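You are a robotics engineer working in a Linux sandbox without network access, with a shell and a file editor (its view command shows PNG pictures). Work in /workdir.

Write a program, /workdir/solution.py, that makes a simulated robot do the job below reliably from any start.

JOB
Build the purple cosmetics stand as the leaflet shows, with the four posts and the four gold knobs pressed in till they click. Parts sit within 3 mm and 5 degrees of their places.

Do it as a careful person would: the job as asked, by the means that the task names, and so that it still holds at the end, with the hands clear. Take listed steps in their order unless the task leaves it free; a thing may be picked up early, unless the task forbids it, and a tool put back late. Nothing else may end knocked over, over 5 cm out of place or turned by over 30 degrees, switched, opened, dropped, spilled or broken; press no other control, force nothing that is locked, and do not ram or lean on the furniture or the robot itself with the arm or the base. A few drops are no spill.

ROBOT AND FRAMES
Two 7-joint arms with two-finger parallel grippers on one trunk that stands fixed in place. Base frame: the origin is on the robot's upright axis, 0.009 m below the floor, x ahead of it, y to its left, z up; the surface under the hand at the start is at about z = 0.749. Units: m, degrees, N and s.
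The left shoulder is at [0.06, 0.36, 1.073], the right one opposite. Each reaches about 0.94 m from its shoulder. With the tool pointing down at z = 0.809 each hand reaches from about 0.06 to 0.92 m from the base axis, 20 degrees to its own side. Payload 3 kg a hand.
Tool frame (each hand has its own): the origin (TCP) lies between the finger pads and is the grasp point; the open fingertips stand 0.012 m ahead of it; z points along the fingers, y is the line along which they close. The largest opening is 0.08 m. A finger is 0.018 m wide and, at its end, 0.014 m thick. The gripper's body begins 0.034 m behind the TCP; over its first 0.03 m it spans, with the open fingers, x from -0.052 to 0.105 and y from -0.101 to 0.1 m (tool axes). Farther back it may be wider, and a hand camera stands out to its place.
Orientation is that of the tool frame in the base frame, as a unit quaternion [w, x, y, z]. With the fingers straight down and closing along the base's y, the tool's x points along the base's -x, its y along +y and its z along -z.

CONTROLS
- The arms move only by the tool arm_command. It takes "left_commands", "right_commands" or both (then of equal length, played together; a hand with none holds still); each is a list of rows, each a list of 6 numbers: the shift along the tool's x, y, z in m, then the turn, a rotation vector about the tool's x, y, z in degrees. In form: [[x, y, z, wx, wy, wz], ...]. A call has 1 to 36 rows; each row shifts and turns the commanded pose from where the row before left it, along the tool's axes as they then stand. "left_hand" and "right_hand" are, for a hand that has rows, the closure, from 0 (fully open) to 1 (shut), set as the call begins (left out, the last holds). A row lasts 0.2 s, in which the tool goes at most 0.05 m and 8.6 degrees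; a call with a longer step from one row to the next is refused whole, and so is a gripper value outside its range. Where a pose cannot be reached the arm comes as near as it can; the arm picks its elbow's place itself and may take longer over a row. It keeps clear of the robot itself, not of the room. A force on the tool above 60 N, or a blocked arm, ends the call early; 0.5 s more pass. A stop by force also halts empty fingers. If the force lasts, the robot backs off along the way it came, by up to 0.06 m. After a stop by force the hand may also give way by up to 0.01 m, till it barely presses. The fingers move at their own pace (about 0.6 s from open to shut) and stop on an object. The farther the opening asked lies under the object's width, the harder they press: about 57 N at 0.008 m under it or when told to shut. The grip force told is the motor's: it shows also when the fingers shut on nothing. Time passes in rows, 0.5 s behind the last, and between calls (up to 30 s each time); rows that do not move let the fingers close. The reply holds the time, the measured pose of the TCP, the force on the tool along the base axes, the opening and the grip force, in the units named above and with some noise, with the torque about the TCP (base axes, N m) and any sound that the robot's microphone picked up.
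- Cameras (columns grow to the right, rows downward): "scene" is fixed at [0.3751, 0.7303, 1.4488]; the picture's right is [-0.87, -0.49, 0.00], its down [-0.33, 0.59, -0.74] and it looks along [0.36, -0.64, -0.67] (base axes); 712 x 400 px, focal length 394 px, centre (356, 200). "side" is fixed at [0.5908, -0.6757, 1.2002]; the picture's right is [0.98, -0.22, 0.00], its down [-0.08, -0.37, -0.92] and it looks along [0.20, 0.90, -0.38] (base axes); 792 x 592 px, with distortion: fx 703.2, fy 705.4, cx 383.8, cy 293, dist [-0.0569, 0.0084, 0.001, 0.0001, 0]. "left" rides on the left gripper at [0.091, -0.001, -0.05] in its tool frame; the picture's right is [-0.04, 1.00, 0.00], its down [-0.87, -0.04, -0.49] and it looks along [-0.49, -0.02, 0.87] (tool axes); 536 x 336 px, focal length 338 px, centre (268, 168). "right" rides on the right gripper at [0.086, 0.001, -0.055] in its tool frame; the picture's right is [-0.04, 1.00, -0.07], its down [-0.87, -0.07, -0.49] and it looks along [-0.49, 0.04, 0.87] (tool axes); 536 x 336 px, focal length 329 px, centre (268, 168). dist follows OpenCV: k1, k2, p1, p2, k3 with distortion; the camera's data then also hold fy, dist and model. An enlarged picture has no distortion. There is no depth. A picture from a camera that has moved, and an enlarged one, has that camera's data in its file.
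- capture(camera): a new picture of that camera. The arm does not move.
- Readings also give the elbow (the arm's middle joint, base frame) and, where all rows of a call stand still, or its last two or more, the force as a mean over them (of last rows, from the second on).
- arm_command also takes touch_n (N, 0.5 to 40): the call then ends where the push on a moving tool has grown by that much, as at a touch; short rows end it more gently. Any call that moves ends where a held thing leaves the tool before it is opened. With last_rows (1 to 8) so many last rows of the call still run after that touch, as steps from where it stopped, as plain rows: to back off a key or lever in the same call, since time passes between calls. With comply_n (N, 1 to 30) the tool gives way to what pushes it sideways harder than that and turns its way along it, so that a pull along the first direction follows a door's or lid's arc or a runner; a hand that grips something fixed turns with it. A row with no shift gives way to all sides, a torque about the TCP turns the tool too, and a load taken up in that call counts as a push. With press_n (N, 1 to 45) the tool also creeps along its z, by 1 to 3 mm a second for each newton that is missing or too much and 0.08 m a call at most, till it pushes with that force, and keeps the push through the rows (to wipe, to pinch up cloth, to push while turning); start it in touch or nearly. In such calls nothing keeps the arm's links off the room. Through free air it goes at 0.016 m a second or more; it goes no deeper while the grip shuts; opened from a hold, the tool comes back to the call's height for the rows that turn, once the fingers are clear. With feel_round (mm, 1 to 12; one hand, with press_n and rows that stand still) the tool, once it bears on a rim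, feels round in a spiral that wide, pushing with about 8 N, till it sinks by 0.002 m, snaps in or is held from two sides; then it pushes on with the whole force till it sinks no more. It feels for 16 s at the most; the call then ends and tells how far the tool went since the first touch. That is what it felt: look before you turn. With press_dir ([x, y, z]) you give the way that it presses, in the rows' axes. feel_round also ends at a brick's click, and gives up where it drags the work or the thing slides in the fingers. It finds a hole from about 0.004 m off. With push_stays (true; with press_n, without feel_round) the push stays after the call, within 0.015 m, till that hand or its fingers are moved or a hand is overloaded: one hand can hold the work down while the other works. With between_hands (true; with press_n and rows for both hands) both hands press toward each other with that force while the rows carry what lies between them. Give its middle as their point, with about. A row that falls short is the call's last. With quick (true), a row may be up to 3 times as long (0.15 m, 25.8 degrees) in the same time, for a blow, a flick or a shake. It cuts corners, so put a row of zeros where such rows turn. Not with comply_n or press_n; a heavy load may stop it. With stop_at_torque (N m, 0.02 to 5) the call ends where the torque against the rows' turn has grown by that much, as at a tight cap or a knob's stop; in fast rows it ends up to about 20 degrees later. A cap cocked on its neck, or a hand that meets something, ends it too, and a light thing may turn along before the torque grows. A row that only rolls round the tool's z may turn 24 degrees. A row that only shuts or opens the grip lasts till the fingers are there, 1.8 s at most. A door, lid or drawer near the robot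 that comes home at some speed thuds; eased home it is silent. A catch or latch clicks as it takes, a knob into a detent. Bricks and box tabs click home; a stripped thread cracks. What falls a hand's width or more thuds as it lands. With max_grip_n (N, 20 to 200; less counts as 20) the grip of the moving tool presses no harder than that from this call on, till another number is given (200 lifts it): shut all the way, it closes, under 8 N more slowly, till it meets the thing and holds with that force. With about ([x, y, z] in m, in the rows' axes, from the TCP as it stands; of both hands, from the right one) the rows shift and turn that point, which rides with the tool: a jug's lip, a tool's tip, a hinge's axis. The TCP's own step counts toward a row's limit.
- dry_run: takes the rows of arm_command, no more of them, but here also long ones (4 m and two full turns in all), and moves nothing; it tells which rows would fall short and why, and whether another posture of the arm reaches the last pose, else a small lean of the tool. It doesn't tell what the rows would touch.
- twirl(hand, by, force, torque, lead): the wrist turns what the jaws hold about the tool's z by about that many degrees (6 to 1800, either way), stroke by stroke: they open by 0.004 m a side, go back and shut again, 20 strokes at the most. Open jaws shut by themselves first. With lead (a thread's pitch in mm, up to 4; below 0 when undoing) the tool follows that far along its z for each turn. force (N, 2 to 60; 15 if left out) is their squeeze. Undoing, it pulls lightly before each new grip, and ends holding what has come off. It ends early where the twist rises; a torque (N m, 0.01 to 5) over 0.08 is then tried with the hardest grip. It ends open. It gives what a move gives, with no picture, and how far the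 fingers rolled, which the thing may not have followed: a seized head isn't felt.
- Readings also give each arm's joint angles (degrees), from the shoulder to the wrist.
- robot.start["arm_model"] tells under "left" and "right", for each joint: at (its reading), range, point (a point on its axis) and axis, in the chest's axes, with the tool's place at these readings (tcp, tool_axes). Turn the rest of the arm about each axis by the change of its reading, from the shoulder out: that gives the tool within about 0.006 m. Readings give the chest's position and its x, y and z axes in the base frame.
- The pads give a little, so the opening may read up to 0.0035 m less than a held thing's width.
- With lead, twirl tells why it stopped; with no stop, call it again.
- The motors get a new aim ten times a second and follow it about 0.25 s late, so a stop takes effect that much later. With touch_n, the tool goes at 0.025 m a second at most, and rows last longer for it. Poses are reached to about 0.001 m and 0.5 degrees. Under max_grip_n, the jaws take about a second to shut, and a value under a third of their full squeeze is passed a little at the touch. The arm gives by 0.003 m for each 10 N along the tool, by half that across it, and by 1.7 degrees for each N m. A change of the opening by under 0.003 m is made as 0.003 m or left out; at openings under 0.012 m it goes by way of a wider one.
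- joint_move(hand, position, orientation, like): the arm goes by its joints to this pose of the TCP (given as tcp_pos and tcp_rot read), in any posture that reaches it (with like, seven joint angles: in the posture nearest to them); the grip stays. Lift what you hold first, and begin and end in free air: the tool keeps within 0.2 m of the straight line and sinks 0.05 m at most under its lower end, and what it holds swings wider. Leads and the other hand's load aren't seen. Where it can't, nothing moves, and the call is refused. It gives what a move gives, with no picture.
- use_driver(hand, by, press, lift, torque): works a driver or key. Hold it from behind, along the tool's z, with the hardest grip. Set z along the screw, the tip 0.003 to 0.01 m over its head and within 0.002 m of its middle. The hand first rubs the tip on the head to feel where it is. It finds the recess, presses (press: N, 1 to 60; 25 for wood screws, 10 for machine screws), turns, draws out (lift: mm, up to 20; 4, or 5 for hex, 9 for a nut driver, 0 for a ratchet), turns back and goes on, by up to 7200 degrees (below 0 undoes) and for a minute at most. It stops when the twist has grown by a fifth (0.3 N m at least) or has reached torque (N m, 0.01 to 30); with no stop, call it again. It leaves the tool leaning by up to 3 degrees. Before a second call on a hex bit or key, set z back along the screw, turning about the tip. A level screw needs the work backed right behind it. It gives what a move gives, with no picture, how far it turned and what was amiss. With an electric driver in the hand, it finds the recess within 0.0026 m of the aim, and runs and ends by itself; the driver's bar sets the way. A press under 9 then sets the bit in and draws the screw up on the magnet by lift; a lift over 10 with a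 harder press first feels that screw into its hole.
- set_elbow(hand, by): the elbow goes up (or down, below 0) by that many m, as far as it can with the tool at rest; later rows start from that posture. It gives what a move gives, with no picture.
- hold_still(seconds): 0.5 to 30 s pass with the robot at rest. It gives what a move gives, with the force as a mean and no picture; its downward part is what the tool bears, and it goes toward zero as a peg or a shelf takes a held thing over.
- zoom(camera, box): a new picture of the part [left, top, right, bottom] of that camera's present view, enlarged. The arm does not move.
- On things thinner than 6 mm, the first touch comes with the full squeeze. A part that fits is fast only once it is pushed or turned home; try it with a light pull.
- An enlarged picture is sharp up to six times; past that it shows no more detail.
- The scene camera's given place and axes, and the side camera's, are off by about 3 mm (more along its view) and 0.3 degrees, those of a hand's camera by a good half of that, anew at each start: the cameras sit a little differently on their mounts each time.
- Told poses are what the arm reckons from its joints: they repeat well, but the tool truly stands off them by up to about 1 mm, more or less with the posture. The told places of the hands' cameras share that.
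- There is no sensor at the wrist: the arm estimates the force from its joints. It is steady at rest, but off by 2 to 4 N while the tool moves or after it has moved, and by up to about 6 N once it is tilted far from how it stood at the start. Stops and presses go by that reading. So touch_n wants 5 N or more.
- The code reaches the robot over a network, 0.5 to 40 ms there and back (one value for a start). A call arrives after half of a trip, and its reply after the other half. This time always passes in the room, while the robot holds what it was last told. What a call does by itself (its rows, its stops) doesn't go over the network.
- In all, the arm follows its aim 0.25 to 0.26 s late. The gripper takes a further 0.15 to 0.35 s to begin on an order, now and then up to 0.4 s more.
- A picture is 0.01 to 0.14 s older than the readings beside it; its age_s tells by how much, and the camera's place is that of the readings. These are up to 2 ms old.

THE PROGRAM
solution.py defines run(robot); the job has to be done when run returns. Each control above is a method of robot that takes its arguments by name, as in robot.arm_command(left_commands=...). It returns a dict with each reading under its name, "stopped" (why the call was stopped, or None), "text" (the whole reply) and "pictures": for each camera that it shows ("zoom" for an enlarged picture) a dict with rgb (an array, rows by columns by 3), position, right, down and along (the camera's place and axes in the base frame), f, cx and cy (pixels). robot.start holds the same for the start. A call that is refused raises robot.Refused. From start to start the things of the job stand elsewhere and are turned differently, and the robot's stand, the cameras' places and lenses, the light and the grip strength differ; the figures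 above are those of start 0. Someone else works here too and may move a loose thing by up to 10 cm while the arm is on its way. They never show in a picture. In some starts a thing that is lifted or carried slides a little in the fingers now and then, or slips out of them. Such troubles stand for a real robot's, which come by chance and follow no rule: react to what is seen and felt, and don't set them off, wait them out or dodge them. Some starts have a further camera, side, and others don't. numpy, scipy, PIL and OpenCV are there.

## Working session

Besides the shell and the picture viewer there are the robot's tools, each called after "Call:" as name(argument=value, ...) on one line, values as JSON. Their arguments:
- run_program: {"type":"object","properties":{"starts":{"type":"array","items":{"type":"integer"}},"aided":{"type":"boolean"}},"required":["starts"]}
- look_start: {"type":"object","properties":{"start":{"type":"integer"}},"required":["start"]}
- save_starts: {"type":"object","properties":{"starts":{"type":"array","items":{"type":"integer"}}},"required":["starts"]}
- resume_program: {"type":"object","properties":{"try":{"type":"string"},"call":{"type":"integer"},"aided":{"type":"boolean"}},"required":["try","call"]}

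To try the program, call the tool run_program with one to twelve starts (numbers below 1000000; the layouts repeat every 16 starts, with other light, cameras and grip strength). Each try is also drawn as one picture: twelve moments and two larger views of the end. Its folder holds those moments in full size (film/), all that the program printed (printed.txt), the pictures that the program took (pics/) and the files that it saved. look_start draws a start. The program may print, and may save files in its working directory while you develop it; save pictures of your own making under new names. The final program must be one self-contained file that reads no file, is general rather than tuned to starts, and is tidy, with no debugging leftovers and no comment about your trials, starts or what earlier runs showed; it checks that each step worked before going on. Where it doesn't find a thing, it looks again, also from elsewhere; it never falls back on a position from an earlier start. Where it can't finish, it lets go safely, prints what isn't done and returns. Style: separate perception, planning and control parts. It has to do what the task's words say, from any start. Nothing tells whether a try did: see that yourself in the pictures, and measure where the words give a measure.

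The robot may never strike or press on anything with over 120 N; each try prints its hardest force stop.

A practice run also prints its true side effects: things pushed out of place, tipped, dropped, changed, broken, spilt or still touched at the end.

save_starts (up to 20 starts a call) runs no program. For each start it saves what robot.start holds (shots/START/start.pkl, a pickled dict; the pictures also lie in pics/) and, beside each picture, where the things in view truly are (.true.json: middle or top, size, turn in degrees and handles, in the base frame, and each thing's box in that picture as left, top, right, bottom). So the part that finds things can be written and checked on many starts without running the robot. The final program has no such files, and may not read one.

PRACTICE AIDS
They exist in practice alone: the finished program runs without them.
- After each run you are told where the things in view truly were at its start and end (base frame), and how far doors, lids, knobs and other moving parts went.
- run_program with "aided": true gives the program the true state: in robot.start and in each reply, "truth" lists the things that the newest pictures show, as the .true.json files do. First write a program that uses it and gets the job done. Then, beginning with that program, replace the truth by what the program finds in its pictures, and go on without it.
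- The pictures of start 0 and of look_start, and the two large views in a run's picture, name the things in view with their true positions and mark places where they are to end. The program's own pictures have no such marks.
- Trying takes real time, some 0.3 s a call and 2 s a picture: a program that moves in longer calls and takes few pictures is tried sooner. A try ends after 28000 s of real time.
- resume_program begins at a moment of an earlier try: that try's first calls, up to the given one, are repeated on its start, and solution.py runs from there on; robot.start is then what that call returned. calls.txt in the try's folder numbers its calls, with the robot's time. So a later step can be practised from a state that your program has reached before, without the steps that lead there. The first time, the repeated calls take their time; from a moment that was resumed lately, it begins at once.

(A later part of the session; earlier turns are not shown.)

Call:
run_program(starts=[11204,11205,11206,11207,11208,11209,11210,11211,11216,11217,11218,11219])

```text
start 11204: the program ran to its end; ended at 944 s after 291 calls; force stops 0; side effects: none; picture: runs/057_start11204/film.png
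truly, at the start (base frame, m): bottom shelf middle [0.631, 0.05, 0.776], turned -160.0 degrees; top shelf middle [0.706, 0.328, 0.776], turned 98.0 degrees; stand post middle [0.735, -0.073, 0.831], turned 63.0 degrees; stand post middle [0.831, -0.07, 0.831], turned 91.0 degrees; stand post middle [0.743, -0.131, 0.831], turned 139.0 degrees; stand post middle [0.822, -0.157, 0.831], turned -78.0 degrees; post knob middle [0.541, 0.179, 0.759], turned -118.0 degrees; post knob middle [0.674, -0.235, 0.759], turned -33.0 degrees; post knob middle [0.871, -0.255, 0.759], turned -111.0 degrees; post knob middle [0.641, -0.17, 0.772], turned -163.0 degrees; stand board middle [0.743, 0.074, 0.76], turned -85.0 degrees; perfume box middle [0.821, -0.518, 0.767], turned -114.0 degrees
truly, at the end (base frame, m): bottom shelf middle [0.682, 0.05, 0.776], turned 110.0 degrees; top shelf middle [0.706, 0.328, 0.776], turned 98.0 degrees; stand post middle [0.602, 0.116, 0.846], turned 116.0 degrees; stand post middle [0.762, -0.016, 0.846], turned 141.0 degrees; stand post middle [0.662, -0.051, 0.846], turned 151.0 degrees; stand post middle [0.916, -0.155, 0.769], turned -42.0 degrees; post knob middle [0.541, 0.179, 0.759], turned -118.0 degrees; post knob middle [0.674, -0.235, 0.759], turned -33.0 degrees; post knob middle [0.871, -0.255, 0.759], turned -111.0 degrees; post knob middle [0.641, -0.17, 0.772], turned -163.0 degrees
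Setback: the post slipped out of the right hand.
Setback: no hand can take a post as it lies.
Setback: no hand can take a post as it lies.
Setback: no hand can take a post as it lies.
Setback: no hand can take a post as it lies.
Setback: no hand can take a post as it lies.
Setback: no hand can take a post as it lies.
Setback: no hand can take a post as it lies.
Setback: no hand can take a post as it lies.
Setback: no hand can take a post as it lies.
Setback: no hand can take a post as it lies.
Not done; still to be put on and pressed home: 1 x post, 1 x top shelf, 4 x knob.

start 11205: the program ran to its end; ended at 634 s after 371 calls; force stops 0; side effects: none; picture: runs/057_start11205/film.png
truly, at the start (base frame, m): bottom shelf middle [0.748, -0.117, 0.776], turned 83.0 degrees; top shelf middle [0.789, 0.087, 0.776], turned -179.0 degrees; stand post middle [0.752, -0.263, 0.836], turned 80.0 degrees; stand post middle [0.809, -0.285, 0.836], turned -77.0 degrees; stand post middle [0.739, -0.357, 0.836], turned 9.0 degrees; stand post middle [0.824, -0.366, 0.836], turned -34.0 degrees; post knob middle [0.661, -0.268, 0.772], turned 49.0 degrees; post knob middle [0.784, -0.372, 0.772], turned 135.0 degrees; post knob middle [0.703, -0.291, 0.772], turned -45.0 degrees; post knob middle [0.595, -0.3, 0.772], turned -165.0 degrees
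truly, at the end (base frame, m): bottom shelf middle [0.749, -0.115, 0.776], turned 84.0 degrees; top shelf middle [0.748, -0.115, 0.902], turned -96.0 degrees; stand post middle [0.701, -0.012, 0.853], turned 133.0 degrees; stand post middle [0.796, -0.217, 0.853], turned -74.0 degrees; stand post middle [0.681, -0.205, 0.853], turned 28.0 degrees; stand post middle [0.816, -0.024, 0.853], turned -55.0 degrees; post knob middle [0.796, -0.217, 0.932], turned -2.0 degrees; post knob middle [0.816, -0.024, 0.932], turned 84.0 degrees; post knob middle [0.701, -0.012, 0.932], turned -23.0 degrees; post knob middle [0.681, -0.205, 0.932], turned -141.0 degrees
The stand is built.

start 11206: the program ran to its end; ended at 831 s after 463 calls; force stops 0; side effects: none; picture: runs/057_start11206/film.png
truly, at the start (base frame, m): bottom shelf middle [0.779, -0.004, 0.765], turned -92.0 degrees; top shelf middle [0.756, 0.225, 0.765], turned 20.0 degrees; stand post middle [0.771, -0.188, 0.825], turned -22.0 degrees; stand post middle [0.86, -0.206, 0.825], turned 152.0 degrees; stand post middle [0.761, -0.239, 0.825], turned -146.0 degrees; stand post middle [0.831, -0.249, 0.825], turned -59.0 degrees; post knob middle [0.678, -0.255, 0.761], turned 114.0 degrees; post knob middle [0.614, -0.12, 0.761], turned 75.0 degrees; post knob middle [0.598, -0.007, 0.761], turned 114.0 degrees; post knob middle [0.624, -0.305, 0.761], turned -62.0 degrees
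truly, at the end (base frame, m): bottom shelf middle [0.72, -0.024, 0.765], turned -62.0 degrees; top shelf middle [0.72, -0.024, 0.891], turned -62.0 degrees; stand post middle [0.715, -0.136, 0.841], turned -12.0 degrees; stand post middle [0.817, -0.081, 0.841], turned -176.0 degrees; stand post middle [0.624, 0.034, 0.841], turned -117.0 degrees; stand post middle [0.725, 0.089, 0.841], turned -53.0 degrees; post knob middle [0.725, 0.089, 0.92], turned 53.0 degrees; post knob middle [0.715, -0.136, 0.92], turned 104.0 degrees; post knob middle [0.817, -0.081, 0.92], turned -160.0 degrees; post knob middle [0.624, 0.034, 0.92], turned -101.0 degrees
The stand is built.

start 11207: the program ran to its end; ended at 643 s after 371 calls; force stops 0; side effects: none; picture: runs/057_start11207/film.png
truly, at the start (base frame, m): bottom shelf middle [0.707, -0.26, 0.771], turned -30.0 degrees; top shelf middle [0.792, -0.035, 0.771], turned 146.0 degrees; stand post middle [0.669, -0.411, 0.829], turned 144.0 degrees; stand post middle [0.742, -0.388, 0.829], turned -13.0 degrees; stand post middle [0.667, -0.452, 0.829], turned 175.0 degrees; stand post middle [0.726, -0.459, 0.829], turned 116.0 degrees; post knob middle [0.577, -0.166, 0.767], turned -112.0 degrees; post knob middle [0.554, -0.538, 0.753], turned -12.0 degrees; post knob middle [0.663, -0.58, 0.753], turned 180.0 degrees; post knob middle [0.627, -0.482, 0.767], turned 27.0 degrees; stand board middle [0.72, -0.228, 0.754], turned -103.0 degrees
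truly, at the end (base frame, m): bottom shelf middle [0.712, -0.259, 0.771], turned -30.0 degrees; top shelf middle [0.712, -0.259, 0.894], turned 150.0 degrees; stand post middle [0.765, -0.355, 0.846], turned 137.0 degrees; stand post middle [0.602, -0.26, 0.846], turned 26.0 degrees; stand post middle [0.658, -0.163, 0.846], turned -162.0 degrees; stand post middle [0.822, -0.258, 0.846], turned 131.0 degrees; post knob middle [0.658, -0.163, 0.922], turned -173.0 degrees; post knob middle [0.602, -0.26, 0.922], turned 41.0 degrees; post knob middle [0.822, -0.258, 0.922], turned 150.0 degrees; post knob middle [0.765, -0.355, 0.922], turned 41.0 degrees
The stand is built.

start 11208: the program ran to its end; ended at 966 s after 545 calls; force stops 0; side effects: none; picture: runs/057_start11208/film.png
truly, at the start (base frame, m): bottom shelf middle [0.767, 0.058, 0.767], turned 50.0 degrees; top shelf middle [0.779, 0.305, 0.767], turned 29.0 degrees; stand post middle [0.788, -0.101, 0.825], turned 58.0 degrees; stand post middle [0.868, -0.095, 0.825], turned -106.0 degrees; stand post middle [0.794, -0.171, 0.825], turned 67.0 degrees; stand post middle [0.881, -0.189, 0.825], turned 156.0 degrees; post knob middle [0.639, -0.176, 0.763], turned 110.0 degrees; post knob middle [0.731, -0.203, 0.763], turned -40.0 degrees; post knob middle [0.798, -0.233, 0.749], turned -70.0 degrees; post knob middle [0.754, -0.259, 0.749], turned -165.0 degrees; stand board middle [0.776, 0.058, 0.75], turned -86.0 degrees
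truly, at the end (base frame, m): bottom shelf middle [0.698, 0.032, 0.767], turned 100.0 degrees; top shelf middle [0.698, 0.032, 0.889], turned 100.0 degrees; stand post middle [0.626, 0.115, 0.841], turned 74.0 degrees; stand post middle [0.736, 0.135, 0.841], turned -115.0 degrees; stand post middle [0.66, -0.071, 0.841], turned 80.0 degrees; stand post middle [0.77, -0.05, 0.841], turned -149.0 degrees; post knob middle [0.626, 0.115, 0.918], turned 73.0 degrees; post knob middle [0.66, -0.071, 0.918], turned -32.0 degrees; post knob middle [0.736, 0.135, 0.918], turned 42.0 degrees; post knob middle [0.77, -0.05, 0.918], turned -147.0 degrees
Setback: the post does not go onto its seat.
The stand is built.

start 11209: the program ran to its end; ended at 781 s after 435 calls; force stops 0; side effects: none; picture: runs/057_start11209/film.png
truly, at the start (base frame, m): bottom shelf middle [0.621, -0.102, 0.775], turned -4.0 degrees; top shelf middle [0.662, 0.211, 0.775], turned 143.0 degrees; stand post middle [0.692, -0.24, 0.836], turned 58.0 degrees; stand post middle [0.8, -0.235, 0.836], turned -25.0 degrees; stand post middle [0.695, -0.32, 0.836], turned -125.0 degrees; stand post middle [0.797, -0.307, 0.836], turned -89.0 degrees; post knob middle [0.632, -0.343, 0.771], turned 78.0 degrees; post knob middle [0.547, -0.216, 0.771], turned -129.0 degrees; post knob middle [0.586, -0.249, 0.771], turned 50.0 degrees; post knob middle [0.824, -0.326, 0.771], turned 162.0 degrees; stand board middle [0.724, -0.065, 0.758], turned -92.0 degrees
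truly, at the end (base frame, m): bottom shelf middle [0.671, -0.081, 0.775], turned -5.0 degrees; top shelf middle [0.671, -0.081, 0.902], turned 175.0 degrees; stand post middle [0.764, -0.147, 0.852], turned 70.0 degrees; stand post middle [0.773, -0.031, 0.852], turned -28.0 degrees; stand post middle [0.578, -0.015, 0.852], turned -99.0 degrees; stand post middle [0.569, -0.131, 0.852], turned -73.0 degrees; post knob middle [0.578, -0.015, 0.932], turned 51.0 degrees; post knob middle [0.764, -0.147, 0.932], turned 179.0 degrees; post knob middle [0.773, -0.031, 0.932], turned -33.0 degrees; post knob middle [0.569, -0.131, 0.932], turned -105.0 degrees
The stand is built.

start 11210: the program ran to its end; ended at 762 s after 415 calls; force stops 0; side effects: none; picture: runs/057_start11210/film.png
truly, at the start (base frame, m): bottom shelf middle [0.667, -0.019, 0.764], turned -12.0 degrees; top shelf middle [0.672, 0.219, 0.764], turned -170.0 degrees; stand post middle [0.702, -0.125, 0.82], turned 98.0 degrees; stand post middle [0.799, -0.127, 0.82], turned 43.0 degrees; stand post middle [0.746, -0.188, 0.82], turned 61.0 degrees; stand post middle [0.786, -0.187, 0.82], turned 138.0 degrees; post knob middle [0.659, -0.22, 0.76], turned -94.0 degrees; post knob middle [0.907, -0.262, 0.746], turned -129.0 degrees; post knob middle [0.627, -0.145, 0.76], turned 108.0 degrees; post knob middle [0.691, -0.241, 0.76], turned -65.0 degrees; stand board middle [0.707, 0.019, 0.747], turned -84.0 degrees; stand leaflet middle [1.001, 0.049, 0.867], turned -87.0 degrees
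truly, at the end (base frame, m): bottom shelf middle [0.669, -0.019, 0.764], turned -12.0 degrees; top shelf middle [0.669, -0.019, 0.881], turned 168.0 degrees; stand post middle [0.593, 0.053, 0.835], turned 119.0 degrees; stand post middle [0.769, 0.014, 0.835], turned 1.0 degrees; stand post middle [0.746, -0.091, 0.835], turned 95.0 degrees; stand post middle [0.569, -0.052, 0.835], turned 156.0 degrees; post knob middle [0.746, -0.091, 0.908], turned -151.0 degrees; post knob middle [0.769, 0.014, 0.908], turned -149.0 degrees; post knob middle [0.593, 0.053, 0.908], turned 122.0 degrees; post knob middle [0.569, -0.052, 0.908], turned -48.0 degrees
Setback: the top shelf slipped out of the left hand.
The stand is built.

start 11211: the program ran to its end; ended at 997 s after 512 calls; force stops 0; side effects: none; picture: runs/057_start11211/film.png
truly, at the start (base frame, m): bottom shelf middle [0.784, -0.051, 0.761], turned -135.0 degrees; top shelf middle [0.753, 0.211, 0.761], turned 47.0 degrees; stand post middle [0.759, -0.187, 0.817], turned 77.0 degrees; stand post middle [0.859, -0.195, 0.817], turned -126.0 degrees; stand post middle [0.761, -0.277, 0.817], turned 60.0 degrees; stand post middle [0.854, -0.264, 0.817], turned -64.0 degrees; post knob middle [0.611, -0.233, 0.757], turned -154.0 degrees; post knob middle [0.891, -0.267, 0.757], turned -71.0 degrees; post knob middle [0.628, -0.068, 0.757], turned 153.0 degrees; post knob middle [0.707, -0.352, 0.744], turned 87.0 degrees
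truly, at the end (base frame, m): bottom shelf middle [0.708, -0.051, 0.761], turned 98.0 degrees; top shelf middle [0.709, -0.052, 0.879], turned -82.0 degrees; stand post middle [0.774, -0.134, 0.833], turned 83.0 degrees; stand post middle [0.667, -0.149, 0.833], turned -42.0 degrees; stand post middle [0.643, 0.032, 0.833], turned 92.0 degrees; stand post middle [0.75, 0.046, 0.833], turned -41.0 degrees; post knob middle [0.774, -0.134, 0.907], turned 145.0 degrees; post knob middle [0.643, 0.032, 0.907], turned 20.0 degrees; post knob middle [0.75, 0.046, 0.907], turned 87.0 degrees; post knob middle [0.667, -0.149, 0.907], turned 95.0 degrees
Setback: the top shelf slipped out of the left hand.
Setback: the knob slipped out of the right hand.
The stand is built.

start 11216: the program ran to its end; ended at 1380 s after 708 calls; force stops 0; side effects: none; picture: runs/057_start11216/film.png
truly, at the start (base frame, m): bottom shelf middle [0.747, 0.085, 0.778], turned 98.0 degrees; top shelf middle [0.662, 0.362, 0.776], turned 146.0 degrees; stand post middle [0.767, -0.038, 0.833], turned 163.0 degrees; stand post middle [0.843, -0.051, 0.833], turned 30.0 degrees; stand post middle [0.784, -0.105, 0.833], turned -14.0 degrees; stand post middle [0.856, -0.091, 0.833], turned 120.0 degrees; post knob middle [0.775, -0.161, 0.774], turned 152.0 degrees; post knob middle [0.898, -0.19, 0.76], turned -170.0 degrees; post knob middle [0.604, 0.097, 0.774], turned -69.0 degrees; post knob middle [0.663, -0.014, 0.774], turned 154.0 degrees; stand board middle [0.748, 0.092, 0.761], turned -83.0 degrees
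truly, at the end (base frame, m): bottom shelf middle [0.668, 0.088, 0.778], turned 98.0 degrees; top shelf middle [0.668, 0.088, 0.895], turned -82.0 degrees; stand post middle [0.602, 0.169, 0.849], turned -170.0 degrees; stand post middle [0.708, 0.185, 0.849], turned 179.0 degrees; stand post middle [0.628, -0.009, 0.849], turned -2.0 degrees; stand post middle [0.734, 0.006, 0.849], turned 155.0 degrees; post knob middle [0.734, 0.006, 0.922], turned 138.0 degrees; post knob middle [0.708, 0.185, 0.922], turned 134.0 degrees; post knob middle [0.628, -0.009, 0.922], turned -60.0 degrees; post knob middle [0.602, 0.169, 0.922], turned -160.0 degrees
Setback: the post slipped out of the right hand.
The stand is built.

start 11217: the program ran to its end; ended at 1165 s after 544 calls; force stops 0; side effects: none; picture: runs/057_start11217/film.png
truly, at the start (base frame, m): bottom shelf middle [0.727, 0.003, 0.781], turned 174.0 degrees; top shelf middle [0.737, 0.257, 0.781], turned -153.0 degrees; stand post middle [0.787, -0.109, 0.84], turned -15.0 degrees; stand post middle [0.83, -0.108, 0.84], turned 179.0 degrees; stand post middle [0.791, -0.18, 0.84], turned -59.0 degrees; stand post middle [0.861, -0.192, 0.84], turned -56.0 degrees; post knob middle [0.603, 0.113, 0.777], turned 137.0 degrees; post knob middle [0.923, -0.256, 0.761], turned 4.0 degrees; post knob middle [0.786, -0.328, 0.761], turned 6.0 degrees; post knob middle [0.625, -0.213, 0.777], turned -77.0 degrees; stand board middle [0.756, 0.034, 0.763], turned -84.0 degrees
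truly, at the end (base frame, m): bottom shelf middle [0.726, 0.004, 0.781], turned 173.0 degrees; top shelf middle [0.726, 0.004, 0.906], turned 173.0 degrees; stand post middle [0.637, 0.073, 0.857], turned 28.0 degrees; stand post middle [0.815, -0.064, 0.857], turned -173.0 degrees; stand post middle [0.623, -0.042, 0.857], turned -45.0 degrees; stand post middle [0.829, 0.05, 0.857], turned -87.0 degrees; post knob middle [0.623, -0.042, 0.935], turned 145.0 degrees; post knob middle [0.829, 0.05, 0.935], turned 137.0 degrees; post knob middle [0.815, -0.064, 0.935], turned 20.0 degrees; post knob middle [0.637, 0.073, 0.935], turned -130.0 degrees
The stand is built.

start 11218: the program ran to its end; ended at 874 s after 504 calls; force stops 0; side effects: none; picture: runs/057_start11218/film.png
truly, at the start (base frame, m): bottom shelf middle [0.76, -0.05, 0.765], turned -8.0 degrees; top shelf middle [0.757, 0.195, 0.765], turned 51.0 degrees; stand post middle [0.757, -0.203, 0.82], turned 166.0 degrees; stand post middle [0.809, -0.189, 0.82], turned -76.0 degrees; stand post middle [0.731, -0.276, 0.82], turned 26.0 degrees; stand post middle [0.82, -0.245, 0.82], turned 165.0 degrees; post knob middle [0.624, -0.165, 0.762], turned 52.0 degrees; post knob middle [0.621, -0.218, 0.762], turned 42.0 degrees; post knob middle [0.6, -0.019, 0.749], turned 93.0 degrees; post knob middle [0.63, -0.318, 0.749], turned -35.0 degrees; stand board middle [0.765, -0.053, 0.75], turned -93.0 degrees
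truly, at the end (base frame, m): bottom shelf middle [0.762, -0.049, 0.765], turned -9.0 degrees; top shelf middle [0.762, -0.049, 0.88], turned -8.0 degrees; stand post middle [0.666, -0.088, 0.835], turned 169.0 degrees; stand post middle [0.857, -0.011, 0.835], turned -118.0 degrees; stand post middle [0.682, 0.016, 0.835], turned 45.0 degrees; stand post middle [0.841, -0.115, 0.835], turned 123.0 degrees; post knob middle [0.841, -0.115, 0.907], turned -41.0 degrees; post knob middle [0.682, 0.016, 0.907], turned 81.0 degrees; post knob middle [0.857, -0.011, 0.907], turned 114.0 degrees; post knob middle [0.666, -0.088, 0.907], turned 8.0 degrees
Setback: the knob is not where it was.
The stand is built.

start 11219: the program ran to its end; ended at 1567 s after 724 calls; force stops 0; side effects: none; picture: runs/057_start11219/film.png
truly, at the start (base frame, m): bottom shelf middle [0.625, 0.167, 0.771], turned 23.0 degrees; top shelf middle [0.722, 0.376, 0.771], turned -177.0 degrees; stand post middle [0.723, -0.046, 0.831], turned 177.0 degrees; stand post middle [0.819, -0.059, 0.831], turned -32.0 degrees; stand post middle [0.757, -0.115, 0.831], turned 63.0 degrees; stand post middle [0.824, -0.09, 0.831], turned -61.0 degrees; post knob middle [0.588, 0.038, 0.767], turned 98.0 degrees; post knob middle [0.845, -0.244, 0.753], turned -137.0 degrees; post knob middle [0.662, 0.016, 0.767], turned -91.0 degrees; post knob middle [0.689, -0.259, 0.753], turned -152.0 degrees; stand board middle [0.735, 0.12, 0.754], turned -84.0 degrees
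truly, at the end (base frame, m): bottom shelf middle [0.649, 0.195, 0.771], turned -77.0 degrees; top shelf middle [0.649, 0.196, 0.897], turned -77.0 degrees; stand post middle [0.615, 0.088, 0.847], turned -170.0 degrees; stand post middle [0.683, 0.303, 0.847], turned 160.0 degrees; stand post middle [0.571, 0.276, 0.847], turned 82.0 degrees; stand post middle [0.727, 0.115, 0.847], turned -50.0 degrees; post knob middle [0.683, 0.303, 0.926], turned 53.0 degrees; post knob middle [0.727, 0.115, 0.926], turned -145.0 degrees; post knob middle [0.615, 0.088, 0.926], turned 5.0 degrees; post knob middle [0.571, 0.276, 0.926], turned -118.0 degrees
Setback: the post slipped out of the right hand.
Setback: the knob slipped out of the right hand.
The stand is built.
```

```bash
cd /workdir && cat src/*.py | diff - solution.py && echo same; wc -l src/*.py; ls runs | tail -15; ls runs/057_start11204; cat runs/057_start11204/printed.txt
```

```text
same
   349 src/a_geometry.py
   270 src/b_fit.py
   367 src/c_find.py
   209 src/d_motion.py
   461 src/e_plan.py
   201 src/f_control.py
   574 src/g_task.py
  2431 total
056_start9617
056_start9618
056_start9619
057_start11204
057_start11205
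057_start11206
057_start11207
057_start11208
057_start11209
057_start11210
057_start11211
057_start11216
057_start11217
057_start11218
057_start11219
calls.txt
film
film.png
pics
printed.txt
solution.py
Setback: the post slipped out of the right hand.
Setback: no hand can take a post as it lies.
Setback: no hand can take a post as it lies.
Setback: no hand can take a post as it lies.
Setback: no hand can take a post as it lies.
Setback: no hand can take a post as it lies.
Setback: no hand can take a post as it lies.
Setback: no hand can take a post as it lies.
Setback: no hand can take a post as it lies.
Setback: no hand can take a post as it lies.
Setback: no hand can take a post as it lies.
Not done; still to be put on and pressed home: 1 x post, 1 x top shelf, 4 x knob.
```

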